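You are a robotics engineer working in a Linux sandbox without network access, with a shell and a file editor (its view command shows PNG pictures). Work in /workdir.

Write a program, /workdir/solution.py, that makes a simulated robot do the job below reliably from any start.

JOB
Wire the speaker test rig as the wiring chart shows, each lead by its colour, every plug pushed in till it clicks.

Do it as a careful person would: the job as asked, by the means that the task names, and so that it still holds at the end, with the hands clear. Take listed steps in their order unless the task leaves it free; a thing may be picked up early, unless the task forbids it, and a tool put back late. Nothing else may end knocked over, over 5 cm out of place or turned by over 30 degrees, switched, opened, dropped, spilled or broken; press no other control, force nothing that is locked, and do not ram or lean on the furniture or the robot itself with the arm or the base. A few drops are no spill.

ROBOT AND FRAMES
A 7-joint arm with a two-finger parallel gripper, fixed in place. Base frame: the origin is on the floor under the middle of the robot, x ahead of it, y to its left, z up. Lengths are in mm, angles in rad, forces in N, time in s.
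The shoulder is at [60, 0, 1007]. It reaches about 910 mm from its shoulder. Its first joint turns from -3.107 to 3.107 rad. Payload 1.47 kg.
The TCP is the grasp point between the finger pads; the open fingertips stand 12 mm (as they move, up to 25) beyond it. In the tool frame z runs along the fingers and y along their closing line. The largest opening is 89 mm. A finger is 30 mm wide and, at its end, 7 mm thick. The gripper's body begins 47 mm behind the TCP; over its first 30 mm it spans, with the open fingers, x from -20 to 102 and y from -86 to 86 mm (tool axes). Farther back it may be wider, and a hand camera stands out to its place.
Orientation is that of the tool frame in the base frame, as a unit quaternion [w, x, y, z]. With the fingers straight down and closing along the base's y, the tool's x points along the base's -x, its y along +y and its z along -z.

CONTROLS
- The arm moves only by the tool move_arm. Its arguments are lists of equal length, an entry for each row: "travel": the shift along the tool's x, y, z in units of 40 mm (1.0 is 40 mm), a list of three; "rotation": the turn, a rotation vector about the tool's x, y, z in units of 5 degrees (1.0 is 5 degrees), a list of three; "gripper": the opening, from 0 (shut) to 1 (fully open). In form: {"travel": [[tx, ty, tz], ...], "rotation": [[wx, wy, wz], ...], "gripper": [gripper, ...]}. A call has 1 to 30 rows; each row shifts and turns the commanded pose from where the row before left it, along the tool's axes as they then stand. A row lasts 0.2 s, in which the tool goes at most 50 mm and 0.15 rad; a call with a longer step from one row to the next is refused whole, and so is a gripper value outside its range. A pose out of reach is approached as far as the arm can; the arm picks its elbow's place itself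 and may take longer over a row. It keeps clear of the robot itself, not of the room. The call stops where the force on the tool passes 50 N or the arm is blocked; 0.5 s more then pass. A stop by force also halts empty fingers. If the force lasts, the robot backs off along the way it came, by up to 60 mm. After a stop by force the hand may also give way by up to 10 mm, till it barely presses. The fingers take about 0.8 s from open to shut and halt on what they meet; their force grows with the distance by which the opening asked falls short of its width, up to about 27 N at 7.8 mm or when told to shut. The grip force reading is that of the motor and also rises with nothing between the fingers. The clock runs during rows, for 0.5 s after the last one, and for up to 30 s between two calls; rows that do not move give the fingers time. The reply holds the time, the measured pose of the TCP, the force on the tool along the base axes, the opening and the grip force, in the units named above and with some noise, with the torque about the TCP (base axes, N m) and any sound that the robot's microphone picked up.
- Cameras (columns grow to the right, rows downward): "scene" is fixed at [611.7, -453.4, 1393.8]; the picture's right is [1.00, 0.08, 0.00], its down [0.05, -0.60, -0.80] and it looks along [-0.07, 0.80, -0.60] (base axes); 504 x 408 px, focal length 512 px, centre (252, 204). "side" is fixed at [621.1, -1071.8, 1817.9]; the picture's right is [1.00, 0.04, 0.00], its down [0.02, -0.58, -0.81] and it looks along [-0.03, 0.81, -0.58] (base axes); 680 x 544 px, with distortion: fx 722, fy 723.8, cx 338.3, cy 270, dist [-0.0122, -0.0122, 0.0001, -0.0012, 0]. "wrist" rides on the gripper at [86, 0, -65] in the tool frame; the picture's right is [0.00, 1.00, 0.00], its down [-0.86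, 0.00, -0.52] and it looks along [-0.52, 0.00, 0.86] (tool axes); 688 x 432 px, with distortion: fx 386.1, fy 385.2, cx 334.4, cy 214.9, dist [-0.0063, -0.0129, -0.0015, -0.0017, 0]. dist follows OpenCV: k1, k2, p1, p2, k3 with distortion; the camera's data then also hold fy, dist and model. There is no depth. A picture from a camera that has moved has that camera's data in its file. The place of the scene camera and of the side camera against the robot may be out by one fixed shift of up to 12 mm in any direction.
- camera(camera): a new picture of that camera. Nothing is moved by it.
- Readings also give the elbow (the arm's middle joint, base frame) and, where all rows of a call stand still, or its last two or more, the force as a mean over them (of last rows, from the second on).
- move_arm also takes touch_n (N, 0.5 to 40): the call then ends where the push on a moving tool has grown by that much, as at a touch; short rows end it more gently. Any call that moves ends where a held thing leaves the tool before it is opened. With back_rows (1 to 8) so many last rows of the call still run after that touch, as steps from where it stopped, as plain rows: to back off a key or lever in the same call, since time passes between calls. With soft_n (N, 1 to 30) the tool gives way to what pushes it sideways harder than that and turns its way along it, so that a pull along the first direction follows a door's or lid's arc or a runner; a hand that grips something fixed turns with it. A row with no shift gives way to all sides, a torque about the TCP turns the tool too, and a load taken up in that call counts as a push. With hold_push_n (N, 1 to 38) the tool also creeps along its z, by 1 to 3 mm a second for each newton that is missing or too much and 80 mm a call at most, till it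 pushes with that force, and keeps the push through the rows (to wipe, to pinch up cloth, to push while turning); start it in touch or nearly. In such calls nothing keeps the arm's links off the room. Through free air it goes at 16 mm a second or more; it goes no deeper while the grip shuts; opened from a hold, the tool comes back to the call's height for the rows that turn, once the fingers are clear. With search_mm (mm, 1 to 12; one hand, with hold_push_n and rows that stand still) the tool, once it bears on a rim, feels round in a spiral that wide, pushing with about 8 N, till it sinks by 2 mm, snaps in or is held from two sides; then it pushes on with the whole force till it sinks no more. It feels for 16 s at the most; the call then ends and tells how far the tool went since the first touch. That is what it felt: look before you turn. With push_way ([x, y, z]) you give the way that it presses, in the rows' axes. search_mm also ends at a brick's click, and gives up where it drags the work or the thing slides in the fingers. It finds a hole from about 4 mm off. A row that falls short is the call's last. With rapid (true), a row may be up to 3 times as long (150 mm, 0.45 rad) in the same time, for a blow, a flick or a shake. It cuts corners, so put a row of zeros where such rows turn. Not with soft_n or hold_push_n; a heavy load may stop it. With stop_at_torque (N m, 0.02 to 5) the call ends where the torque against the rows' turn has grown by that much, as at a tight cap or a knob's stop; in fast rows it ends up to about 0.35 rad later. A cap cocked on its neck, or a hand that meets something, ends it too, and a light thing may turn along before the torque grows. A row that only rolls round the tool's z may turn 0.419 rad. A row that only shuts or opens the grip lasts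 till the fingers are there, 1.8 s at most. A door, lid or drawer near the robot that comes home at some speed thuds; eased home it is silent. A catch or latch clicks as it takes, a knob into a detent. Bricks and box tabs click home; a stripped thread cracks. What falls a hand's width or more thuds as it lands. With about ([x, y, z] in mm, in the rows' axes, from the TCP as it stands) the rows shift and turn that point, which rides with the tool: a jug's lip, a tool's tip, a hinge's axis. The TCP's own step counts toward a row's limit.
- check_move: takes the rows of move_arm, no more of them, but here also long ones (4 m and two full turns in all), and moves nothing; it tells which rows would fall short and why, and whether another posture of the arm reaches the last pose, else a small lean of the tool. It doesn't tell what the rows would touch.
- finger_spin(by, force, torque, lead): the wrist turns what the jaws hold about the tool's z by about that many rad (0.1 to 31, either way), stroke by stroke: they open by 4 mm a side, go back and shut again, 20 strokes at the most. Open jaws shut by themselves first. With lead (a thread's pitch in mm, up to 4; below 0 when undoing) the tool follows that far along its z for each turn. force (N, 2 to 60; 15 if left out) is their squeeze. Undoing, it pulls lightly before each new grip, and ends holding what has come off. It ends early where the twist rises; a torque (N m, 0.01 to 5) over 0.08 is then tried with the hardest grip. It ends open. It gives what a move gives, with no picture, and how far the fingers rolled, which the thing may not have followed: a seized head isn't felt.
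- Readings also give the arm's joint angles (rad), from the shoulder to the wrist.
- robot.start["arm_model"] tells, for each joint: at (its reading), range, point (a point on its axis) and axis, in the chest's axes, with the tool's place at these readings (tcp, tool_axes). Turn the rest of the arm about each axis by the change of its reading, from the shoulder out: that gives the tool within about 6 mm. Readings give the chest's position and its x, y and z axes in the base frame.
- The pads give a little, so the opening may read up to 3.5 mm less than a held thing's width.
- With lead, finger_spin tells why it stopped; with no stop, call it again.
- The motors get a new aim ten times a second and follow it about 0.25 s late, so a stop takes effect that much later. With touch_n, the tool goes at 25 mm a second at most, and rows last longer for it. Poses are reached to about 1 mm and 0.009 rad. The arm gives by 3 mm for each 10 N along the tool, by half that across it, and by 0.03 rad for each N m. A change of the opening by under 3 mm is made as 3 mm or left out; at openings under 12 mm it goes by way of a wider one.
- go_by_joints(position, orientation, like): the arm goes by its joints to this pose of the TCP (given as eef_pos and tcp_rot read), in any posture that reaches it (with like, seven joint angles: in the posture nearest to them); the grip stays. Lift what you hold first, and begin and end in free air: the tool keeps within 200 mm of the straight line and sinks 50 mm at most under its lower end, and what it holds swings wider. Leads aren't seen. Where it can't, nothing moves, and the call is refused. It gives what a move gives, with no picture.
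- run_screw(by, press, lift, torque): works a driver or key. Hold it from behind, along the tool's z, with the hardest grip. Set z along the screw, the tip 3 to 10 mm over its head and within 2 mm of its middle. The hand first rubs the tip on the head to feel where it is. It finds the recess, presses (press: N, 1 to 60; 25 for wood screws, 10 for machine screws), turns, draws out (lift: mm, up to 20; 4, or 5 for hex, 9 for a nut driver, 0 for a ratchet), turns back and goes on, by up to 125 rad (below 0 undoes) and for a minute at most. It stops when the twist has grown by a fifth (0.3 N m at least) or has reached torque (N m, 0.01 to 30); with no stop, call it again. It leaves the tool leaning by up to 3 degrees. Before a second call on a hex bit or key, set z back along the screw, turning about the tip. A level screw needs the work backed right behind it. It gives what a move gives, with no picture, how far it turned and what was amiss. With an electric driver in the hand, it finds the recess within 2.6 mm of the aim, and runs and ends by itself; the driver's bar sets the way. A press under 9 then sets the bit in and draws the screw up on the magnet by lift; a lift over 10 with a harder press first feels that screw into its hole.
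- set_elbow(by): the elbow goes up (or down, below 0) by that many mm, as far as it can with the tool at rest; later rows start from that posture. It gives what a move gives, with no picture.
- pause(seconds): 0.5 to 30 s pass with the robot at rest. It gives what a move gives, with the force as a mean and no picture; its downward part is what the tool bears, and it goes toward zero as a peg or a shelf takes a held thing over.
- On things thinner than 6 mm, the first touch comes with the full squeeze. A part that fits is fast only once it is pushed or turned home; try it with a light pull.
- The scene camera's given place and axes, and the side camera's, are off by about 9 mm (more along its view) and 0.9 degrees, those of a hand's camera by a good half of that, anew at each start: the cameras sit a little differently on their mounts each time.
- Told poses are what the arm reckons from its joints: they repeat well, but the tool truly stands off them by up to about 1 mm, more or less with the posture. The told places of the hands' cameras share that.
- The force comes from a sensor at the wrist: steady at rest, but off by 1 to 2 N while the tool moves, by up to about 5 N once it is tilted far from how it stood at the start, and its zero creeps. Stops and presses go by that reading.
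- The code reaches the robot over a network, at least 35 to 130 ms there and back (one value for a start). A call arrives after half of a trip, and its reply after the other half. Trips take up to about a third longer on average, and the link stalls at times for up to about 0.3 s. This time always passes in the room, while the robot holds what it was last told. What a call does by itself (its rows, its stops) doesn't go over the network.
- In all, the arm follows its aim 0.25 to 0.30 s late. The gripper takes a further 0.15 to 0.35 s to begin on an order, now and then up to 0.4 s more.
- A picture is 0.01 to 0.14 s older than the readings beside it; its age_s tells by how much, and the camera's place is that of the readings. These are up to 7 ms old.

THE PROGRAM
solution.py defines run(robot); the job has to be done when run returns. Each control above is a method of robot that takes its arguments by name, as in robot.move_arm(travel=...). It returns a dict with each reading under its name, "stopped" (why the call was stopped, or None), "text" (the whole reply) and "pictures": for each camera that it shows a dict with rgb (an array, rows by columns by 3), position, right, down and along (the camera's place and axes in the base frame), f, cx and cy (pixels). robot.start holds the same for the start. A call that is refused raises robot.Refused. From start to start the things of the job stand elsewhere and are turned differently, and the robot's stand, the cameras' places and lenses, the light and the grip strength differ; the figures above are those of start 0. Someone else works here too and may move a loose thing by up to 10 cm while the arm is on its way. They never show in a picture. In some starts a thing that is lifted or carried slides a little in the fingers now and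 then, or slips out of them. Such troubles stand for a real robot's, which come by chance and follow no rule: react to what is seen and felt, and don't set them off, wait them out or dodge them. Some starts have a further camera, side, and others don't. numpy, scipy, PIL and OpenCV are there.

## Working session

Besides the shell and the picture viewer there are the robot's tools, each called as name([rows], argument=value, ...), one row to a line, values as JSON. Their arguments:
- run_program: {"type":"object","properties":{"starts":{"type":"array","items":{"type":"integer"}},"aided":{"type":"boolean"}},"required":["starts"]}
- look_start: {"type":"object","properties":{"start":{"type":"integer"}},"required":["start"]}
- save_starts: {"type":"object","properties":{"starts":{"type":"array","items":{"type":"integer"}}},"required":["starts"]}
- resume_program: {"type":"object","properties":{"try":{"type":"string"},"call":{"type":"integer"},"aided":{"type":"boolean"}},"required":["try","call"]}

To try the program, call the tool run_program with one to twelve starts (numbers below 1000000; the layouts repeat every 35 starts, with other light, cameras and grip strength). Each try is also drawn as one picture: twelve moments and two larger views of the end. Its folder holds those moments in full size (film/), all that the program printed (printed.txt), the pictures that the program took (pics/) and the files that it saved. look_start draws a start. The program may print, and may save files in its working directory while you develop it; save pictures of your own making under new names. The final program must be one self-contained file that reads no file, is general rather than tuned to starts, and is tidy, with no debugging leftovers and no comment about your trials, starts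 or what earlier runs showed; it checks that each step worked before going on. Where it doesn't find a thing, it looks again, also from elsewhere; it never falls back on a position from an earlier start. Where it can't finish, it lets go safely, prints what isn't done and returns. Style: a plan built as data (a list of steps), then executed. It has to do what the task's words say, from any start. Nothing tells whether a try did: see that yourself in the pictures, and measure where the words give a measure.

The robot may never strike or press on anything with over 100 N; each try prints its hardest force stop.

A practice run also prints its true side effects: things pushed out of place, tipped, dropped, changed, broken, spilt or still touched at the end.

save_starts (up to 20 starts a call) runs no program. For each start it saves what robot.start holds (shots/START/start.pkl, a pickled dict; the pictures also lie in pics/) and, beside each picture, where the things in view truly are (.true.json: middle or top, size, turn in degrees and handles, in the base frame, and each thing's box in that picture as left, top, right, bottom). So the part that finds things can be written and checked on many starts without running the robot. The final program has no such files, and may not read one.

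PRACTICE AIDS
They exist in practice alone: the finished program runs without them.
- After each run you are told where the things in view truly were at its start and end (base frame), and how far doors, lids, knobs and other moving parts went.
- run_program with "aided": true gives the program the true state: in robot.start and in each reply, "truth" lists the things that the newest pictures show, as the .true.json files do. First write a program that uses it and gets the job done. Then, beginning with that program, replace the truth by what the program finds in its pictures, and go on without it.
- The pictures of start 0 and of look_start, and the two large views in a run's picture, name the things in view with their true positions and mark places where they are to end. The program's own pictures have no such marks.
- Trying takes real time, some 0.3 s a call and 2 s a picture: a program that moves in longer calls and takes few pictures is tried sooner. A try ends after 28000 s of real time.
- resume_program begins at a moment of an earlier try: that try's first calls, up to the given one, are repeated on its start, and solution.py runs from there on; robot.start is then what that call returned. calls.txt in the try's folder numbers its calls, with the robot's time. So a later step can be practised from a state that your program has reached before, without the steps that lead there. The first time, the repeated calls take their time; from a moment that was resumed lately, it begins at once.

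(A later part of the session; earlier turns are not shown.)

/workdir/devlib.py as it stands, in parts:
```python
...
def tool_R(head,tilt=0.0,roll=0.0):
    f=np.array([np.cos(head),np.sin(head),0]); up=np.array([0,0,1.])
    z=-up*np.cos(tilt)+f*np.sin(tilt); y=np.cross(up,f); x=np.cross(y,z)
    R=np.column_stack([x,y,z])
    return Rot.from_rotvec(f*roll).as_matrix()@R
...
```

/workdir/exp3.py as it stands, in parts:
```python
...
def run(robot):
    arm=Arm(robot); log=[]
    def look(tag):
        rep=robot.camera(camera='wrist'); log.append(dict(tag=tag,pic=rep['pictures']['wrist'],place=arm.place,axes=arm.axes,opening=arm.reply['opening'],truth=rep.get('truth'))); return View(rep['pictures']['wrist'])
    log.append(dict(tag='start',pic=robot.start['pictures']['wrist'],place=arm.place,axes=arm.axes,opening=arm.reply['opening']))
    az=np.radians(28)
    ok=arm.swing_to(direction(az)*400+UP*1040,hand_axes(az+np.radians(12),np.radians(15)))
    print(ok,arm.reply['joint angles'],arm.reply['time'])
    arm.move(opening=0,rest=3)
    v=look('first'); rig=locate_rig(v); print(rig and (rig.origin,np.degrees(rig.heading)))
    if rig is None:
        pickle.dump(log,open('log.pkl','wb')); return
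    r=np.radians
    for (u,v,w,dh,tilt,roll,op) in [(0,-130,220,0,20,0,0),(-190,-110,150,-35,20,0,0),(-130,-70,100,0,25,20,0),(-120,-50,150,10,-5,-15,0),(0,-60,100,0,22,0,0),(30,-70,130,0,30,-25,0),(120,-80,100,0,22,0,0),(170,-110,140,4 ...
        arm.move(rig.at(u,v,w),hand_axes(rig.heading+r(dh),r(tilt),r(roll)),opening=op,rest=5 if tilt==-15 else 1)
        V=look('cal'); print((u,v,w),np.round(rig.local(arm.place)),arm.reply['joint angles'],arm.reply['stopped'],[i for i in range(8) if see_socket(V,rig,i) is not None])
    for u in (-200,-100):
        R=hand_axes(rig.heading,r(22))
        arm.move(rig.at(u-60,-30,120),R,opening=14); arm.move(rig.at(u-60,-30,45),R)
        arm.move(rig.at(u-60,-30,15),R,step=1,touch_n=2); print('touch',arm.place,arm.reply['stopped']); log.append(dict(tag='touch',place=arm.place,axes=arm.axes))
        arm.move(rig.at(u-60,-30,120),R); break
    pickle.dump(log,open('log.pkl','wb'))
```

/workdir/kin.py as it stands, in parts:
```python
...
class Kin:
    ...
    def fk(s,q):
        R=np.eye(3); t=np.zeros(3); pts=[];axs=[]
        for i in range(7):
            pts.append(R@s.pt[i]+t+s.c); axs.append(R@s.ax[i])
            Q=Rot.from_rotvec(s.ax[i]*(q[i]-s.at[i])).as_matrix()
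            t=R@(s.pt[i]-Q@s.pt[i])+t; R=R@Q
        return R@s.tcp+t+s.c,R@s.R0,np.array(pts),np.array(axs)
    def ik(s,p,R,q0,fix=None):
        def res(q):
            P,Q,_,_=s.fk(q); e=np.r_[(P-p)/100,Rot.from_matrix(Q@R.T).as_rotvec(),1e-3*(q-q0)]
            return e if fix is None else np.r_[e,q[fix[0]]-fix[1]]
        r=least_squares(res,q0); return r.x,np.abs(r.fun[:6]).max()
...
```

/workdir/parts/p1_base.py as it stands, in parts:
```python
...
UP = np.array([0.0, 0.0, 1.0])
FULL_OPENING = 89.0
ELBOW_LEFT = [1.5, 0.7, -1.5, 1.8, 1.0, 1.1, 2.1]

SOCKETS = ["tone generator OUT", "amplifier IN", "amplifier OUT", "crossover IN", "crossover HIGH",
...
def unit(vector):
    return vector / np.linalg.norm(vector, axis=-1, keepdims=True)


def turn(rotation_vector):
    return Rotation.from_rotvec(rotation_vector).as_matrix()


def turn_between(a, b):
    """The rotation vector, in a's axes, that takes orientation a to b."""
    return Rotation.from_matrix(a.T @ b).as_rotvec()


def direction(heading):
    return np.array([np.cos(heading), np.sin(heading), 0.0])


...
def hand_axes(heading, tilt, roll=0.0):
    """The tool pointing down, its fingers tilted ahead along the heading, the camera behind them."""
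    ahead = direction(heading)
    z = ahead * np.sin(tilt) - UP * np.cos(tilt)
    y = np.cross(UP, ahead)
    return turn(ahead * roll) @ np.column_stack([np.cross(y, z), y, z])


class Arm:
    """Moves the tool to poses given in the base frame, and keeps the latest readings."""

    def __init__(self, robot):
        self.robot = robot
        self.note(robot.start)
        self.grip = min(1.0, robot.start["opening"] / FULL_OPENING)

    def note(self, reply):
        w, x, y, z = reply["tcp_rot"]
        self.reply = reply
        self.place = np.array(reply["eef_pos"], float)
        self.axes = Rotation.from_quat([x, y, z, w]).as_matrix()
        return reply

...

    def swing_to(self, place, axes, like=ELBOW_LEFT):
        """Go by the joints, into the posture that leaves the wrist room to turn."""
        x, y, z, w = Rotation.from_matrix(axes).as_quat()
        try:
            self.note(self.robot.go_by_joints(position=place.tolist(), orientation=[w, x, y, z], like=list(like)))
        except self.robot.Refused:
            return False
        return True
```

run_program(starts=[0,4,9,10,15,28], aided=true)

```text
start 0: the program ran to its end; ended at 39 s after 33 calls; force stops 0; side effects: none; picture: runs/006_start0/film.png
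truly, at the start (base frame, mm): white lead middle [621.0, 112.0, 743.0]; white plug middle [663.0, 197.0, 747.0], turned -43.0 degrees; white plug middle [703.0, 161.0, 747.0], turned -43.0 degrees; yellow lead middle [462.0, 245.0, 743.0]; yellow plug middle [495.0, 334.0, 747.0], turned -37.0 degrees; yellow plug middle [538.0, 301.0, 747.0], turned -37.0 degrees; blue lead middle [708.0, 15.0, 743.0]; blue plug middle [721.0, 109.0, 747.0], turned -25.0 degrees; blue plug middle [771.0, 86.0, 747.0], turned -25.0 degrees; red lead middle [514.0, 177.0, 743.0]; red plug middle [569.0, 255.0, 747.0], turned -52.0 degrees; red plug middle [602.0, 212.0, 747.0], turned -52.0 degrees
truly, at the end (base frame, mm): white lead middle [621.0, 112.0, 743.0]; white plug middle [663.0, 197.0, 747.0], turned -43.0 degrees; white plug middle [703.0, 161.0, 747.0], turned -43.0 degrees; yellow lead middle [462.0, 245.0, 743.0]; yellow plug middle [495.0, 334.0, 747.0], turned -37.0 degrees; yellow plug middle [538.0, 301.0, 747.0], turned -37.0 degrees; blue lead middle [708.0, 15.0, 743.0]; blue plug middle [721.0, 109.0, 747.0], turned -25.0 degrees; blue plug middle [771.0, 86.0, 747.0], turned -25.0 degrees; red lead middle [514.0, 177.0, 743.0]; red plug middle [569.0, 255.0, 747.0], turned -52.0 degrees; red plug middle [602.0, 212.0, 747.0], turned -52.0 degrees; duster middle [477.0, 631.0, 759.0], its own corners [[571.0, 670.0, 741.0], [511.0, 570.0, 741.0], [402.0, 644.0, 748.0], [482.0, 707.0, 751.0]], 18% lying open; wiring chart middle [874.0, 508.0, 873.0], turned -48.0 degrees
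False [1.349, -0.812, -0.75, 2.105, -0.522, 1.677, -2.426] 0.0
(array([662.53109365, 283.26900147, 744.83312509]), np.float64(45.46105856086335))
(0, -130, 220) [   0. -130.  219.] [2.086, -0.843, -1.496, 2.025, -0.918, 0.983, -3.009] None [0, 1, 2, 3, 4, 5, 6, 7]
(-190, -110, 150) [-190. -109.  151.] [2.581, -0.428, -1.74, 2.206, -0.962, 0.778, -1.876] None [0, 1, 3, 4, 5, 6]
(-130, -70, 100) [-129.  -71.   99.] [2.407, -1.07, -1.815, 2.096, -1.026, 0.595, -2.765] None [0, 2, 3]
(-120, -50, 150) [-120.  -49.  150.] [3.0, -0.869, -1.913, 1.573, -1.073, 1.463, -2.85] None [0, 1, 3, 4, 5]
(0, -60, 100) [ -0. -60. 101.] [2.424, -1.045, -1.833, 1.89, -1.23, 0.82, -2.868] None [1, 2, 3, 5, 6]
(30, -70, 130) [ 29. -71. 130.] [2.391, -0.796, -1.899, 2.056, -1.721, 0.684, -2.522] None [3, 4, 5, 6, 7]
(120, -80, 100) [119. -80. 100.] [2.311, -1.497, -1.532, 1.679, -1.527, 1.223, -3.067] None [3, 4, 5, 6, 7]
(170, -110, 140) [119. -80. 100.] [2.311, -1.496, -1.534, 1.681, -1.529, 1.223, -3.065] None [3, 4, 5, 6, 7]
(60, -110, 200) [117. -81. 103.] [2.314, -1.536, -1.492, 1.681, -1.56, 1.274, -3.063] None [3, 4, 5, 7]
(0, -120, 120) [  -0. -120.  121.] [2.044, -1.607, -1.501, 2.218, -1.766, 1.073, -2.766] None [1, 2, 3, 4, 5, 6]
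(-150, -110, 130) [-150. -109.  130.] [2.866, -1.26, -1.546, 1.564, -1.131, 1.822, -2.621] None []
(-150, -110, 130) [-150. -111.  129.] [2.868, -1.257, -1.55, 1.566, -1.131, 1.827, -2.62] None []
(-150, -110, 130) [-150. -110.  130.] [2.864, -1.26, -1.546, 1.567, -1.131, 1.82, -2.62] None []
touch [455.5 443.8 770.4] stopped in row 22: the force on the tool changed by as much as was asked; the commanded pose now lies on the row's line, as far along as the tool got

start 4: the program ran to its end; ended at 3 s after 3 calls; force stops 0; side effects: none; picture: runs/006_start4/film.png
truly, at the start (base frame, mm): white lead middle [475.0, 199.0, 743.0]; white plug middle [554.0, 251.0, 747.0], turned -73.0 degrees; white plug middle [570.0, 200.0, 747.0], turned -73.0 degrees; yellow lead middle [374.0, 314.0, 745.0]; yellow plug middle [404.0, 407.0, 747.0], turned -33.0 degrees; yellow plug middle [448.0, 370.0, 747.0], turned -35.0 degrees; blue lead middle [573.0, 89.0, 743.0]; blue plug middle [627.0, 167.0, 747.0], turned -51.0 degrees; blue plug middle [661.0, 125.0, 747.0], turned -51.0 degrees; red lead middle [446.0, 296.0, 743.0]; red plug middle [508.0, 369.0, 747.0], turned -56.0 degrees; red plug middle [537.0, 324.0, 747.0], turned -56.0 degrees
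truly, at the end (base frame, mm): white lead middle [475.0, 199.0, 743.0]; white plug middle [554.0, 251.0, 747.0], turned -73.0 degrees; white plug middle [570.0, 200.0, 747.0], turned -73.0 degrees; yellow lead middle [374.0, 314.0, 745.0]; yellow plug middle [404.0, 407.0, 747.0], turned -33.0 degrees; yellow plug middle [448.0, 370.0, 747.0], turned -35.0 degrees; blue lead middle [573.0, 89.0, 743.0]; blue plug middle [627.0, 167.0, 747.0], turned -51.0 degrees; blue plug middle [661.0, 125.0, 747.0], turned -51.0 degrees; red lead middle [446.0, 296.0, 743.0]; red plug middle [508.0, 369.0, 747.0], turned -56.0 degrees; red plug middle [537.0, 324.0, 747.0], turned -56.0 degrees
False [-0.937, -0.209, 0.667, 1.864, 0.129, 1.443, 2.845] 0.0
None

start 9: the program ran to its end; ended at 36 s after 33 calls; force stops 0; side effects: none; picture: runs/006_start9/film.png
truly, at the start (base frame, mm): white lead middle [563.0, -27.0, 743.0]; white plug middle [619.0, 51.0, 747.0], turned -51.0 degrees; white plug middle [650.0, 8.0, 747.0], turned -52.0 degrees; yellow lead middle [458.0, 96.0, 743.0]; yellow plug middle [488.0, 187.0, 747.0], turned -35.0 degrees; yellow plug middle [532.0, 156.0, 747.0], turned -35.0 degrees; blue lead middle [664.0, -146.0, 743.0]; blue plug middle [703.0, -60.0, 747.0], turned -41.0 degrees; blue plug middle [744.0, -96.0, 747.0], turned -41.0 degrees; red lead middle [502.0, 26.0, 743.0]; red plug middle [549.0, 109.0, 747.0], turned -45.0 degrees; red plug middle [586.0, 70.0, 747.0], turned -47.0 degrees
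truly, at the end (base frame, mm): white lead middle [563.0, -27.0, 743.0]; white plug middle [619.0, 51.0, 747.0], turned -51.0 degrees; white plug middle [650.0, 8.0, 747.0], turned -52.0 degrees; yellow lead middle [458.0, 96.0, 743.0]; yellow plug middle [488.0, 187.0, 747.0], turned -35.0 degrees; yellow plug middle [532.0, 156.0, 747.0], turned -35.0 degrees; blue lead middle [664.0, -146.0, 743.0]; blue plug middle [703.0, -60.0, 747.0], turned -41.0 degrees; blue plug middle [744.0, -96.0, 747.0], turned -41.0 degrees; red lead middle [502.0, 26.0, 743.0]; red plug middle [549.0, 109.0, 747.0], turned -45.0 degrees; red plug middle [586.0, 70.0, 747.0], turned -47.0 degrees; duster middle [442.0, 455.0, 759.0], its own corners [[535.0, 493.0, 741.0], [476.0, 393.0, 741.0], [366.0, 467.0, 748.0], [447.0, 530.0, 751.0]], 18% lying open
False [1.37, -0.75, -0.963, 2.0, -0.599, 1.62, -2.627] 0.0
(array([624.40610049, 109.95420038, 746.17072154]), np.float64(45.27257686968773))
(0, -130, 220) [  -0. -129.  219.] [1.88, -1.78, -1.007, 2.164, -1.457, 1.803, -3.063] None [0, 1, 2, 3, 4, 5, 6, 7]
(-190, -110, 150) [-190. -110.  151.] [2.002, -1.599, -1.164, 2.613, -1.571, 1.707, -1.876] None [0, 1, 3, 4, 5, 6]
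(-130, -70, 100) [-130.  -70.   99.] [1.792, -1.719, -1.489, 2.358, -1.384, 1.23, -2.876] None [0, 2, 3]
(-120, -50, 150) [-119.  -50.  150.] [2.283, -1.169, -1.381, 2.108, -1.358, 1.682, -2.824] None [0, 1, 3, 4, 5]
(0, -60, 100) [  0. -60.  99.] [1.864, -1.566, -1.47, 2.147, -1.538, 1.271, -3.053] None [1, 2, 3, 5, 6]
(30, -70, 130) [ 29. -70. 130.] [1.714, -1.503, -1.496, 2.367, -1.981, 1.115, -2.995] None [3, 4, 5, 6, 7]
(120, -80, 100) [ 57. -73. 122.] [1.745, -1.223, -1.604, 2.22, -1.665, 0.867, -3.06] None [3, 4, 5, 6, 7]
(170, -110, 140) [ 57. -73. 122.] [1.745, -1.225, -1.604, 2.222, -1.667, 0.867, -3.06] None [3, 4, 5, 6, 7]
(60, -110, 200) [ 57. -73. 123.] [1.752, -1.119, -1.648, 2.217, -1.604, 0.775, -3.058] None [3, 4, 5, 6, 7]
(0, -120, 120) [ 55. -75. 123.] [1.738, -1.124, -1.644, 2.229, -1.6, 0.768, -3.06] None [3, 4, 5, 6, 7]
(-150, -110, 130) [-150. -109.  131.] [2.196, -0.848, -1.55, 2.108, -0.841, 1.492, -2.883] None []
(-150, -110, 130) [-150. -110.  130.] [2.192, -0.848, -1.548, 2.119, -0.85, 1.485, -2.885] None []
(-150, -110, 130) [-150. -110.  131.] [2.19, -0.848, -1.546, 2.119, -0.848, 1.487, -2.887] None []
touch [419.1 271.6 769.4] stopped in row 25: the force on the tool changed by as much as was asked; the commanded pose now lies on the row's line, as far along as the tool got

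start 10: the program ran to its end; ended at 40 s after 33 calls; force stops 0; side effects: none; picture: runs/006_start10/film.png
truly, at the start (base frame, mm): white lead middle [415.0, 95.0, 743.0]; white plug middle [480.0, 164.0, 747.0], turned -60.0 degrees; white plug middle [507.0, 117.0, 747.0], turned -60.0 degrees; yellow lead middle [260.0, 206.0, 743.0]; yellow plug middle [275.0, 301.0, 747.0], turned -24.0 degrees; yellow plug middle [322.0, 277.0, 747.0], turned -26.0 degrees; blue lead middle [556.0, 2.0, 743.0]; blue plug middle [562.0, 97.0, 747.0], turned -20.0 degrees; blue plug middle [612.0, 78.0, 747.0], turned -20.0 degrees; red lead middle [326.0, 154.0, 743.0]; red plug middle [391.0, 224.0, 747.0], turned -57.0 degrees; red plug middle [401.0, 196.0, 747.0], turned -42.0 degrees
truly, at the end (base frame, mm): white lead middle [415.0, 95.0, 743.0]; white plug middle [480.0, 164.0, 747.0], turned -60.0 degrees; white plug middle [507.0, 117.0, 747.0], turned -60.0 degrees; yellow lead middle [260.0, 206.0, 743.0]; yellow plug middle [275.0, 301.0, 747.0], turned -24.0 degrees; yellow plug middle [322.0, 277.0, 747.0], turned -26.0 degrees; blue lead middle [556.0, 2.0, 743.0]; blue plug middle [562.0, 97.0, 747.0], turned -20.0 degrees; blue plug middle [612.0, 78.0, 747.0], turned -20.0 degrees; red lead middle [326.0, 154.0, 743.0]; red plug middle [391.0, 224.0, 747.0], turned -57.0 degrees; red plug middle [401.0, 196.0, 747.0], turned -42.0 degrees; duster middle [300.0, 596.0, 759.0], its own corners [[394.0, 634.0, 741.0], [334.0, 534.0, 741.0], [225.0, 609.0, 748.0], [305.0, 672.0, 751.0]], 18% lying open; wiring chart middle [678.0, 522.0, 873.0], turned -26.0 degrees
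False [1.47, -0.803, -0.726, 2.033, -0.51, 1.744, -2.321] 0.0
(array([485.20102427, 250.99437285, 736.71284721]), np.float64(45.016486884580154))
(0, -130, 220) [  -0. -130.  221.] [1.567, -1.133, -1.002, 2.613, -1.002, 1.122, -2.766] None [0, 1, 2, 3, 4, 5, 6, 7]
(-190, -110, 150) [-190. -110.  150.] [1.881, -0.463, -0.799, 2.656, -0.906, 0.812, -1.574] None [0, 1, 3, 4, 5, 6]
(-130, -70, 100) [-130.  -71.   99.] [2.058, -0.724, -1.651, 2.693, -1.155, 0.244, -2.452] None [0, 2, 3]
(-120, -50, 150) [-119.  -49.  151.] [2.597, -0.431, -1.595, 2.211, -0.754, 1.176, -2.674] None [0, 1, 3, 4, 5, 6]
(0, -60, 100) [  1. -60.  99.] [1.941, -0.67, -1.611, 2.553, -1.237, 0.485, -2.623] None [1, 2, 3, 5, 6]
(30, -70, 130) [ 30. -69. 131.] [1.644, -0.415, -1.271, 2.641, -1.778, 0.468, -2.164] None [3, 4, 5, 6, 7]
(120, -80, 100) [120. -80.  99.] [1.806, -0.771, -1.703, 2.428, -1.101, 0.546, -3.025] None [3, 4, 5, 7]
(170, -110, 140) [129. -86. 107.] [1.772, -1.536, -1.473, 2.356, -1.508, 1.237, -3.06] None [3, 4, 5, 7]
(60, -110, 200) [  60. -109.  200.] [2.012, -1.349, -1.272, 2.066, -0.892, 1.639, -2.892] None [0, 1, 2, 3, 5, 6, 7]
(0, -120, 120) [   0. -121.  120.] [1.524, -1.562, -1.508, 2.838, -1.791, 1.035, -2.634] None [0, 1, 2, 3, 4, 5, 6]
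(-150, -110, 130) [-150. -109.  130.] [2.576, -1.157, -1.419, 2.215, -0.951, 1.609, -2.279] None []
(-150, -110, 130) [-150. -110.  130.] [2.573, -1.157, -1.419, 2.218, -0.951, 1.607, -2.281] None []
(-150, -110, 130) [-150. -109.  129.] [2.578, -1.157, -1.422, 2.217, -0.955, 1.607, -2.286] None []
touch [280.6 413.1 769.4] stopped in row 14: the force on the tool changed by as much as was asked; the commanded pose now lies on the row's line, as far along as the tool got

start 15: the program ran to its end; ended at 3 s after 3 calls; force stops 0; side effects: none; picture: runs/006_start15/film.png
truly, at the start (base frame, mm): white lead middle [437.0, 109.0, 743.0]; white plug middle [488.0, 189.0, 747.0], turned -49.0 degrees; white plug middle [523.0, 148.0, 747.0], turned -49.0 degrees; yellow lead middle [342.0, 270.0, 743.0]; yellow plug middle [360.0, 362.0, 747.0], turned -28.0 degrees; yellow plug middle [408.0, 339.0, 747.0], turned -27.0 degrees; blue lead middle [470.0, 23.0, 743.0]; blue plug middle [533.0, 93.0, 747.0], turned -58.0 degrees; blue plug middle [561.0, 48.0, 747.0], turned -58.0 degrees; red lead middle [396.0, 210.0, 743.0]; red plug middle [452.0, 287.0, 747.0], turned -51.0 degrees; red plug middle [473.0, 254.0, 747.0], turned -44.0 degrees
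truly, at the end (base frame, mm): white lead middle [437.0, 109.0, 743.0]; white plug middle [488.0, 189.0, 747.0], turned -49.0 degrees; white plug middle [523.0, 148.0, 747.0], turned -49.0 degrees; yellow lead middle [342.0, 270.0, 743.0]; yellow plug middle [360.0, 362.0, 747.0], turned -28.0 degrees; yellow plug middle [408.0, 339.0, 747.0], turned -27.0 degrees; blue lead middle [470.0, 23.0, 743.0]; blue plug middle [533.0, 93.0, 747.0], turned -58.0 degrees; blue plug middle [561.0, 48.0, 747.0], turned -58.0 degrees; red lead middle [396.0, 210.0, 743.0]; red plug middle [452.0, 287.0, 747.0], turned -51.0 degrees; red plug middle [473.0, 254.0, 747.0], turned -44.0 degrees
False [-0.764, -0.265, 0.401, 2.152, 0.11, 1.236, 2.728] 0.0
None

start 28: the program ran to its end; ended at 3 s after 3 calls; force stops 0; side effects: none; picture: runs/006_start28/film.png
truly, at the start (base frame, mm): white lead middle [452.0, 144.0, 743.0]; white plug middle [521.0, 209.0, 747.0], turned -63.0 degrees; white plug middle [545.0, 161.0, 747.0], turned -63.0 degrees; yellow lead middle [332.0, 256.0, 744.0]; yellow plug middle [323.0, 350.0, 747.0], turned -11.0 degrees; yellow plug middle [376.0, 341.0, 747.0], turned -11.0 degrees; blue lead middle [564.0, 25.0, 743.0]; blue plug middle [598.0, 114.0, 747.0], turned -37.0 degrees; blue plug middle [641.0, 81.0, 747.0], turned -37.0 degrees; red lead middle [353.0, 236.0, 744.0]; red plug middle [421.0, 304.0, 747.0], turned -61.0 degrees; red plug middle [445.0, 256.0, 747.0], turned -61.0 degrees
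truly, at the end (base frame, mm): white lead middle [452.0, 144.0, 743.0]; white plug middle [521.0, 209.0, 747.0], turned -63.0 degrees; white plug middle [545.0, 161.0, 747.0], turned -63.0 degrees; yellow lead middle [332.0, 256.0, 744.0]; yellow plug middle [323.0, 350.0, 747.0], turned -11.0 degrees; yellow plug middle [376.0, 341.0, 747.0], turned -11.0 degrees; blue lead middle [564.0, 25.0, 743.0]; blue plug middle [598.0, 114.0, 747.0], turned -37.0 degrees; blue plug middle [641.0, 81.0, 747.0], turned -37.0 degrees; red lead middle [353.0, 236.0, 744.0]; red plug middle [421.0, 304.0, 747.0], turned -61.0 degrees; red plug middle [445.0, 256.0, 747.0], turned -61.0 degrees
False [1.335, -0.386, 0.003, 2.114, 0.003, 1.412, -1.805] 0.0
None
```

```bash
cd /workdir; cat runs/006_start0/calls.txt | head -3; cat > exp4.py <<'EOF'

def run(robot):
    arm=Arm(robot); az=np.radians(28)
    for like,tilt,rad,z in [(ELBOW_LEFT,15,400,1040),(ELBOW_LEFT,0,400,1040),([1.3,0.8,-1.0,1.8,1.0,1.0,2.0],15,400,1040),([1.3,0.8,-1.0,1.8,1.0,1.0,2.0],0,500,1040)]:
        x,y,zz,w=Rotation.from_matrix(hand_axes(az+np.radians(12),np.radians(tilt))).as_quat()
        try:
            rep=robot.go_by_joints(position=(direction(az)*rad+UP*z).tolist(),orientation=[w,x,y,zz],like=list(like)); print(rep['joint angles'],rep['elbow'],rep['time'])
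        except Exception as e: print(e)
        try:
            rep=robot.go_by_joints(position=(direction(az)*rad+UP*z).tolist(),orientation=[float(a) for a in (w,x,y,zz)],like=list(like)); print(rep['joint angles'],rep['elbow'],rep['time'])
        except Exception as e: print(e)
EOF
cat parts/p1_base.py parts/p2_rig.py exp4.py > solution.py
```

```text
1 2.4 s move_arm
2 2.5 s camera
3 5.3 s move_arm
```

run_program(starts=[28])

```text
start 28: the program ran to its end; ended at 12 s after 8 calls; force stops 0; side effects: none; picture: runs/007_start28/film.png
truly, at the start (base frame, mm): white lead middle [452.0, 144.0, 743.0]; white plug middle [521.0, 209.0, 747.0], turned -63.0 degrees; white plug middle [545.0, 161.0, 747.0], turned -63.0 degrees; yellow lead middle [332.0, 256.0, 744.0]; yellow plug middle [323.0, 350.0, 747.0], turned -11.0 degrees; yellow plug middle [376.0, 341.0, 747.0], turned -11.0 degrees; blue lead middle [564.0, 25.0, 743.0]; blue plug middle [598.0, 114.0, 747.0], turned -37.0 degrees; blue plug middle [641.0, 81.0, 747.0], turned -37.0 degrees; red lead middle [353.0, 236.0, 744.0]; red plug middle [421.0, 304.0, 747.0], turned -61.0 degrees; red plug middle [445.0, 256.0, 747.0], turned -61.0 degrees
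truly, at the end (base frame, mm): white lead middle [452.0, 144.0, 743.0]; white plug middle [521.0, 209.0, 747.0], turned -63.0 degrees; white plug middle [545.0, 161.0, 747.0], turned -63.0 degrees; yellow lead middle [332.0, 256.0, 744.0]; yellow plug middle [323.0, 350.0, 747.0], turned -11.0 degrees; yellow plug middle [376.0, 341.0, 747.0], turned -11.0 degrees; blue lead middle [564.0, 25.0, 743.0]; blue plug middle [598.0, 114.0, 747.0], turned -37.0 degrees; blue plug middle [641.0, 81.0, 747.0], turned -37.0 degrees; red lead middle [353.0, 236.0, 744.0]; red plug middle [421.0, 304.0, 747.0], turned -61.0 degrees; red plug middle [445.0, 256.0, 747.0], turned -61.0 degrees; wiring chart middle [697.0, 456.0, 873.0], turned -47.0 degrees
it found no way there; nothing moved
it found no way there; nothing moved
it found no way there; nothing moved
it found no way there; nothing moved
[-0.08, -0.763, 0.471, 2.468, 0.457, 1.159, 2.616] [-105.9, 36.9, 1251.0] 6.1
[-0.08, -0.763, 0.471, 2.468, 0.457, 1.159, 2.615] [-105.9, 36.9, 1251.0] 7.0
[1.916, 0.962, -1.972, 1.874, 0.867, 1.703, 2.307] [28.2, 231.9, 1190.9] 10.7
[1.915, 0.96, -1.97, 1.874, 0.867, 1.703, 2.307] [27.9, 230.9, 1191.9] 11.6
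```

```bash
cd /workdir; cat > t2.py <<'EOF'
from kin import *
np.set_printoptions(suppress=True,linewidth=200)
st=pickle.load(open('shots/0/start.pkl','rb')); k=Kin(st)
h=np.radians(45); f=np.array([np.cos(h),np.sin(h),0]); r=np.cross(f,[0,0,1])
for O in [(665,285),(480,250),(626,111),(585,360)]:
  O=np.r_[O,740]
  for u,v,w,dh,t in [(-207,-25,56,0,22),(196,-25,56,0,22),(-150,-110,30,-35,22),(-150,-110,30,35,22),(-330,-110,30,0,22),(-100,-90,300,0,22)]:
    s=''
    for j3 in [-1.0,-1.6]:
        q,e=k.ik(O+u*r+v*f+[0,0,w],tool_R(h+np.radians(dh),np.radians(t)),np.array([0.3-j3,0.9,j3,1.8,1.4,0.8,2.0]),(2,j3))
        s+='  %s %s el%s wr%s'%(q.round(1),'' if e<1e-3 else 'X',k.fk(q)[2][3].round(-1),k.fk(q)[2][4][2].round())
    print(O[:2],u,dh,s)
EOF
python3 t2.py;  python3 -c "
import pickle,numpy as np
print(np.array([pickle.load(open(f'/workdir/shots/{i}/start.pkl','rb'))['joint angles'] for i in range(40)]).round(1).tolist())"
```

```text
[665 285] -207 0   [ 1.7  0.8 -1.   1.9  1.3  0.6  2.3]  el[  80.  240. 1180.] wr1006.0  [ 1.9  1.6 -1.6  1.9  1.9  1.4  2.3]  el[ 20. 290. 990.] wr1006.0
[665 285] 196 0   [ 0.7  1.2 -1.   1.2  1.4  1.1  1.9]  el[ 310.  140. 1090.] wr1016.0  [ 0.8  1.6 -1.6  1.2  1.9  1.5  1.9]  el[ 310.  160. 1010.] wr1015.0
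[665 285] -150 -35   [ 1.8  0.8 -1.   2.2  1.2  0.4  2.9]  el[  60.  230. 1190.] wr971.0  [ 2.1  1.9 -1.6  2.2  1.9  1.4  2.9]  el[-30. 270. 920.] wr972.0
[665 285] -150 35   [ 1.5  0.7 -1.   2.1  1.4  0.8  1.3]  el[ 120.  210. 1210.] wr1006.0  [ 1.8  1.7 -1.6  2.2  2.   1.7  1.4]  el[ 50. 300. 980.] wr1003.0
[665 285] -330 0   [ 2.1  0.8 -1.   2.2  1.4  0.4  2.4]  el[ -10.  220. 1200.] wr978.0  [ 2.4  1.9 -1.6  2.2  2.   1.5  2.5]  el[-100.  230.  920.] wr975.0
[665 285] -100 0   [ 1.5 -0.  -1.   2.   0.1  0.8  2.8]  el[ 100.   20. 1300.] wr1242.0  [ 2.1  0.1 -1.6  1.9  0.3  0.9  2.7] X el[  90.   50. 1300.] wr1246.0
[480 250] -207 0   [ 2.2  0.4 -1.   2.5  1.1  0.2  2.5]  el[  20.  140. 1270.] wr1002.0  [ 2.6  1.8 -1.6  2.5  1.9  1.4  2.5]  el[-150.  200.  950.] wr1003.0
[480 250] 196 0   [ 1.1  0.7 -1.   2.1  1.3  0.8  1.5]  el[ 200.  160. 1220.] wr1026.0  [ 1.3  1.5 -1.6  2.1  1.9  1.6  1.6]  el[ 190.  270. 1020.] wr1025.0
[480 250] -150 -35   [ 1.9  0.5 -1.   2.3  3.5 -0.3  0.6]  el[  40.  160. 1260.] wr1022.0  [ 2.5  0.2 -1.6  2.8 -0.7  0.1  4.6] X el[  40.   80. 1290.] wr1001.0
[480 250] -150 35   [ 2.   0.1 -1.   2.7  1.5  0.2  1.3]  el[  80.   70. 1300.] wr1007.0  [ 2.5  1.5 -1.6  2.7  1.9  1.6  1.5] X el[-140.  220. 1020.] wr1005.0
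[480 250] -330 0   [ 2.6  0.5 -1.   2.6  1.1  0.1  3. ]  el[ -60.  120. 1250.] wr971.0  [ 2.5  1.5 -1.6  2.4 -1.4 -1.3  5.6]  el[-150.  210. 1020.] wr1021.0
[480 250] -100 0   [ 2.1 -1.2 -0.9  2.4 -1.   1.5  3.9] X el[ 230. -210. 1140.] wr1249.0  [ 2.4  1.  -2.1  2.2  0.8  1.5  2.4] X el[ -80.  190. 1190.] wr1270.0
[626 111] -207 0   [ 1.6  0.4 -1.   2.4  1.3  0.4  1.8]  el[ 100.  140. 1270.] wr1017.0  [ 2.   1.6 -1.6  2.4  1.9  1.5  1.9]  el[ -10.  290. 1010.] wr1016.0
[626 111] 196 0   [ 0.5  1.1 -1.   1.4  1.4  1.1  1.6]  el[ 320.   90. 1120.] wr1025.0  [ 0.6  1.6 -1.6  1.4  1.9  1.6  1.6]  el[ 330.  130. 1010.] wr1024.0
[626 111] -150 -35   [ 1.6  0.4 -1.   2.6  1.6  0.1  2.1]  el[ 100.  140. 1260.] wr984.0  [ 1.9  0.1 -1.5  2.8 -0.3 -0.   3.7] X el[ 100.   40. 1300.] wr1003.0
[626 111] -150 35   [ 1.3  0.3 -1.   2.5  1.2  0.6  1. ]  el[ 140.  100. 1280.] wr1014.0  [ 1.7  1.6 -1.6  2.5  1.9  1.8  1. ]  el[  80.  300. 1000.] wr1015.0
[626 111] -330 0   [ 1.6  0.2 -1.   2.8 -0.8 -0.2  3.9]  el[ 100.   70. 1290.] wr977.0  [ 2.6  1.5 -1.5  2.7  1.9  1.3  2.1] X el[-160.  200. 1010.] wr993.0
[626 111] -100 0   [ 1.4 -0.8 -1.   2.3 -0.6  1.   3.1]  el[  80. -190. 1240.] wr1240.0  [ 1.7  0.3 -1.7  1.9  0.6  1.5  2.2] X el[ 100.   90. 1290.] wr1286.0
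[585 360] -207 0   [ 1.9  0.9 -1.   1.9  1.2  0.6  2.5]  el[  30.  240. 1180.] wr1001.0  [ 2.1  1.6 -1.6  1.9  1.8  1.3  2.5]  el[-40. 280. 990.] wr1002.0
[585 360] 196 0   [ 1.   1.  -1.   1.6  1.4  0.9  1.9]  el[ 240.  200. 1130.] wr1016.0  [ 1.1  1.6 -1.6  1.6  1.9  1.5  1.9]  el[ 230.  240. 1010.] wr1015.0
[585 360] -150 -35   [ 2.   0.8 -1.   2.2  1.   0.4  3.3]  el[  10.  220. 1200.] wr971.0  [ 2.3  1.9 -1.6  2.2  1.8  1.4  3.1]  el[-90. 240. 920.] wr970.0
[585 360] -150 35   [ 1.8  0.7 -1.   2.2  1.5  0.7  1.5]  el[  60.  210. 1220.] wr1001.0  [ 2.1  1.7 -1.6  2.2  2.1  1.7  1.6]  el[-40. 280. 970.] wr997.0
[585 360] -330 0   [ 2.2  0.9 -1.   2.1  1.2  0.5  2.8]  el[ -50.  220. 1180.] wr972.0  [ 2.5  1.8 -1.6  2.1  1.9  1.4  2.8]  el[-140.  210.  940.] wr972.0
[585 360] -100 0   [ 1.8 -0.2 -1.   2.1 -0.2  0.8  3.2]  el[ 110.  -10. 1300.] wr1240.0  [ 2.3  0.1 -1.6  1.9  0.2  1.   3. ] X el[  70.   60. 1300.] wr1256.0
[[1.3, -0.8, -0.8, 2.1, -0.5, 1.7, -2.4], [1.1, -0.6, -0.4, 2.3, -0.2, 1.4, -2.4], [-0.8, -0.3, 0.4, 2.2, 0.1, 1.2, 2.7], [0.9, 0.1, 0.0, 1.6, 0.0, 1.5, -2.3], [-0.9, -0.2, 0.7, 1.9, 0.1, 1.4, 2.8], [1.4, -0.4, -0.8, 2.0, -0.2, 1.4, -2.5], [0.9, -0.3, -0.4, 2.1, -0.1, 1.3, -2.5], [1.0, -0.3, 0.0, 2.0, 0.0, 1.4, -2.1], [0.9, 0.1, 0.0, 1.5, -0.0, 1.5, -2.2], [1.4, -0.8, -1.0, 2.0, -0.6, 1.6, -2.6], [1.5, -0.8, -0.7, 2.0, -0.5, 1.7, -2.3], [1.2, -0.4, 0.0, 2.1, 0.0, 1.4, -2.0], [1.6, -0.7, -1.0, 2.1, -0.6, 1.4, -2.3], [1.6, -0.6, -1.0, 1.9, -0.5, 1.6, -2.5], [1.4, -0.9, -0.8, 2.0, -0.6, 1.9, -2.5], [-0.8, -0.3, 0.4, 2.2, 0.1, 1.2, 2.7], [0.8, -0.2, 0.0, 1.8, 0.0, 1.5, -2.3], [-1.6, -1.0, 0.8, 2.0, 0.7, 1.8, 2.3], [1.1, -0.6, -0.5, 2.3, -0.3, 1.3, -2.4], [0.4, 0.0, 0.1, 1.6, -0.0, 1.5, -2.7], [-0.8, -0.3, 0.4, 2.1, 0.1, 1.3, 2.7], [-0.7, 0.0, -0.1, 1.8, 0.0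, 1.3, 2.4], [0.7, -0.1, 0.0, 1.7, 0.0, 1.5, -2.4], [-0.4, -0.0, 0.0, 1.8, 0.0, 1.4, 2.7], [-0.7, -0.2, 0.1, 2.1, 0.0, 1.2, 2.5], [1.6, -0.5, -1.0, 2.0, -0.4, 1.5, -2.4], [1.4, -0.7, -1.0, 1.9, -0.6, 1.6, -2.6], [-0.4, -0.2, -0.4, 1.9, -0.1, 1.5, 2.4], [1.3, -0.4, 0.0, 2.1, 0.0, 1.4, -1.8], [1.5, -0.7, -0.9, 2.1, -0.5, 1.6, -2.4], [1.4, -0.8, -0.9, 2.1, -0.6, 1.6, -2.5], [1.4, -1.0, -0.8, 2.2, -0.7, 1.7, -2.4], [0.6, -0.1, 0.0, 2.0, 0.0, 1.3, -2.6], [1.2, -0.4, -0.0, 2.2, -0.0, 1.3, -2.0], [0.9, -0.3, -0.7, 2.1, -0.2, 1.3, -2.8], [-0.8, -0.2, 0.4, 1.8, 0.1, 1.5, 2.7], [0.5, 0.0, 0.1, 1.6, -0.0, 1.5, -2.6], [-0.7, -0.3, 0.1, 2.0, 0.0, 1.4, 2.5], [-0.8, -0.2, 0.2, 2.1, 0.1, 1.3, 2.6], [0.7, -0.1, -0.0, 1.9, 0.0, 1.3, -2.5]]
```

```bash
cd /workdir; python3 - <<'EOF'
s=open('parts/p1_base.py').read()
s=s.replace('''ELBOW_LEFT = [1.5, 0.7, -1.5, 1.8, 1.0, 1.1, 2.1]
''','''ELBOW_LEFT = np.array([1.8, 1.2, -1.5, 2.0, 1.5, 1.3, 2.1])
ELBOW_SWIVEL = np.radians(60)
''')
s=s.replace('''class Arm:
''','''class Joints:
    """The arm's model: where joint angles put the tool, and which angles give a pose."""

    def __init__(self, start):
        model = start["arm_model"]
        self.chest = np.array(start["chest position"], float)
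        self.frame = np.array(start["chest axes"], float).T
        self.at, self.limits = np.array(model["at"]), np.array(model["range"])
        self.points, self.spindles = np.array(model["point"]), unit(np.array(model["axis"]))
        self.tcp, self.tool_axes = np.array(model["tcp"]), np.array(model["tool_axes"]).T

    def forward(self, angles):
        """The tool's place and axes, and a point on each joint's axis."""
        axes, shift, pivots = self.frame, self.chest, []
        for point, spin in zip(self.points, turn(self.spindles * (angles - self.at)[:, None])):
            pivots.append(axes @ point + shift)
            axes, shift = axes @ spin, axes @ (point - spin @ point) + shift
        return axes @ self.tcp + shift, axes @ self.tool_axes, pivots

    def solve(self, place, axes):
        """Angles for this pose with the elbow out to the left, where the wrist has room; or None."""
        def misses(angles):
            tcp, tool_axes, pivots = self.forward(angles)
            line = unit(pivots[4] - pivots[1])
            left, upper_arm = unit(np.cross(UP, line)), pivots[3] - pivots[1]
            swivel = np.arctan2(upper_arm @ left, upper_arm @ np.cross(line, left))
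            return np.r_[(tcp - place) / 100, turn_between(tool_axes, axes), 0.03 * (swivel - ELBOW_SWIVEL)]

        fit = least_squares(misses, ELBOW_LEFT, bounds=(self.limits[:, 0] + 0.04, self.limits[:, 1] - 0.04), max_nfev=40)
        return fit.x if np.abs(fit.fun[:6]).max() < 0.01 else None


class Arm:
''')
s=s.replace('''        self.robot = robot
        self.note(robot.start)
''','''        self.robot = robot
        self.joints = Joints(robot.start)
        self.note(robot.start)
''')
s=s[:s.index('    def swing_to')]+'''    def swing_to(self, place, axes):
        """Go through free air by the joints, in short hops, and end with the elbow out to the left."""
        goal = self.joints.solve(place, axes)
        if goal is None:
            return False
        first = np.array(self.reply["joint angles"], float)
        hops = int(np.ceil(np.abs(goal - first).max() / 1.0))
        for share in np.arange(1, hops + 1) / hops:
            angles = first + share * (goal - first)
            tcp, tool_axes, _ = self.joints.forward(angles)
            x, y, z, w = Rotation.from_matrix(tool_axes).as_quat().tolist()
            try:
                self.note(self.robot.go_by_joints(position=tcp.tolist(), orientation=[w, x, y, z], like=angles.tolist()))
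            except self.robot.Refused:
                continue
        return np.abs(np.array(self.reply["joint angles"]) - goal).max() < 0.6
'''
open('parts/p1_base.py','w').write(s)
EOF
cat > t3.py <<'EOF'
exec(open('parts/p1_base.py').read()+open('parts/p2_rig.py').read())
import pickle,time
np.set_printoptions(suppress=True,linewidth=200)
az=np.radians(28)
for i in range(0,40,2):
    s=pickle.load(open(f'shots/{i}/start.pkl','rb')); J=Joints(s); t=time.time()
    g=J.solve(direction(az)*450+UP*1030,hand_axes(az+np.radians(12),np.radians(10))); q=np.array(s['joint angles'])
    F=[J.forward(q+a*(g-q)) for a in np.linspace(0,1,21)]; P=np.array([f[0] for f in F])
    print(i,g.round(2),round(time.time()-t,2),P[:,2].min().round(),np.hypot(P[:,0],P[:,1]).min().round(),np.hypot(P[:,0],P[:,1]).max().round(),P[:,1].min().round(),P[:,1].max().round())
EOF
python3 t3.py
```

```text
0 [ 2.31  0.94 -2.19  2.24  0.85  1.46  2.3 ] 0.03 916.0 359.0 450.0 51.0 211.0
2 [ 2.31  0.94 -2.19  2.24  0.85  1.46  2.3 ] 0.03 826.0 402.0 463.0 -149.0 211.0
4 [ 2.31  0.94 -2.19  2.24  0.85  1.46  2.3 ] 0.03 838.0 424.0 490.0 -79.0 211.0
6 [ 2.31  0.94 -2.19  2.24  0.85  1.46  2.3 ] 0.03 874.0 412.0 463.0 160.0 211.0
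8 [ 2.31  0.94 -2.19  2.24  0.85  1.46  2.3 ] 0.02 889.0 450.0 534.0 211.0 395.0
10 [ 2.31  0.94 -2.19  2.24  0.85  1.46  2.3 ] 0.03 924.0 363.0 450.0 82.0 211.0
12 [ 2.31  0.94 -2.19  2.24  0.85  1.46  2.3 ] 0.03 909.0 384.0 450.0 116.0 211.0
14 [ 2.31  0.94 -2.19  2.24  0.85  1.46  2.3 ] 0.03 933.0 356.0 450.0 -15.0 211.0
16 [ 2.31  0.94 -2.19  2.24  0.85  1.46  2.3 ] 0.03 878.0 425.0 465.0 197.0 313.0
18 [ 2.31  0.94 -2.19  2.24  0.85  1.46  2.3 ] 0.03 868.0 352.0 450.0 141.0 211.0
20 [ 2.31  0.94 -2.19  2.24  0.85  1.46  2.3 ] 0.03 830.0 404.0 462.0 -132.0 211.0
22 [ 2.31  0.94 -2.19  2.24  0.85  1.46  2.3 ] 0.03 884.0 441.0 499.0 193.0 289.0
24 [ 2.31  0.94 -2.19  2.24  0.85  1.46  2.3 ] 0.03 838.0 413.0 474.0 -237.0 211.0
26 [ 2.31  0.94 -2.19  2.24  0.85  1.46  2.3 ] 0.03 940.0 400.0 457.0 2.0 211.0
28 [ 2.31  0.94 -2.19  2.24  0.85  1.46  2.3 ] 0.03 862.0 378.0 450.0 209.0 355.0
30 [ 2.31  0.94 -2.19  2.24  0.85  1.46  2.3 ] 0.03 919.0 375.0 450.0 9.0 211.0
32 [ 2.31  0.94 -2.19  2.24  0.85  1.46  2.3 ] 0.03 848.0 426.0 505.0 160.0 247.0
34 [ 2.31  0.94 -2.19  2.24  0.85  1.46  2.3 ] 0.03 885.0 410.0 463.0 53.0 211.0
36 [ 2.31  0.94 -2.19  2.24  0.85  1.46  2.3 ] 0.03 876.0 450.0 534.0 180.0 248.0
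38 [ 2.31  0.94 -2.19  2.24  0.85  1.46  2.3 ] 0.03 836.0 407.0 463.0 -191.0 211.0
```

```bash
cd /workdir; python3 - <<'EOF'
s=open('parts/p1_base.py').read()
s=s.replace('''        return fit.x if np.abs(fit.fun[:6]).max() < 0.01 else None
''','''        return fit.x if np.abs(fit.fun[:6]).max() < 0.01 else None

    def route(self, first, last):
        """Sets of angles that lead from the first to the last, with the tool on a straight line."""
        ends = self.forward(first)[0], self.forward(last)[0]
        hops = max(1, int(np.ceil(np.abs(last - first).max() / 0.7)))
        route = []
        for share in np.arange(1, hops + 1) / hops:
            even, place = first + share * (last - first), ends[0] + share * (ends[1] - ends[0])
            route.append(least_squares(lambda angles: np.r_[(self.forward(angles)[0] - place) / 20, angles - even],
                                       even, max_nfev=10).x)
        return route
''')
s=s.replace('''        first = np.array(self.reply["joint angles"], float)
        hops = int(np.ceil(np.abs(goal - first).max() / 1.0))
        for share in np.arange(1, hops + 1) / hops:
            angles = first + share * (goal - first)
''','''        for angles in self.joints.route(np.array(self.reply["joint angles"], float), goal):
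''')
open('parts/p1_base.py','w').write(s)
s=open('t3.py').read()
s=s.replace("F=[J.forward(q+a*(g-q)) for a in np.linspace(0,1,21)]","Q=[q]+J.route(q,g); F=[J.forward(q0+a*(q1-q0)) for q0,q1 in zip(Q,Q[1:]) for a in np.linspace(0,1,5)]").replace("g.round(2)","len(Q),round(max(f[1][2,2] for f in F),2)").replace('range(0,40,2)','range(0,40,4)')
open('t3.py','w').write(s)
s=open('exp3.py').read()
s=s.replace("direction(az)*400+UP*1040,hand_axes(az+np.radians(12),np.radians(15))","direction(az)*450+UP*1030,hand_axes(az+np.radians(12),np.radians(12))")
s=s.replace("    arm=Arm(robot); log=[]","    arm=Arm(robot); log=[]\n    out=open('log.txt','w')\n    def print(*a): out.write(' '.join(map(str,a))+'\\n'); out.flush()")
s=s.replace("arm.reply['joint angles'],arm.reply['stopped']","arm.reply['joint angles'],arm.reply['elbow'],arm.reply['stopped']")
open('exp3.py','w').write(s)
EOF
python3 t3.py; cat parts/p1_base.py parts/p2_rig.py exp3.py > solution.py
```

```text
0 8 -0.85 0.06 1030.0 391.0 450.0 51.0 211.0
4 6 -0.7 0.05 1005.0 443.0 490.0 -79.0 211.0
8 8 -0.9 0.06 1030.0 450.0 534.0 211.0 395.0
12 8 -0.93 0.06 1020.0 444.0 450.0 116.0 211.0
16 8 -0.8 0.06 1030.0 450.0 463.0 211.0 313.0
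20 6 -0.67 0.05 988.0 423.0 462.0 -132.0 211.0
24 6 -0.67 0.05 990.0 404.0 474.0 -237.0 211.0
28 7 -0.7 0.05 1013.0 380.0 450.0 211.0 355.0
32 8 -0.86 0.06 1010.0 450.0 505.0 211.0 247.0
36 9 -0.9 0.06 1030.0 450.0 534.0 211.0 248.0
```

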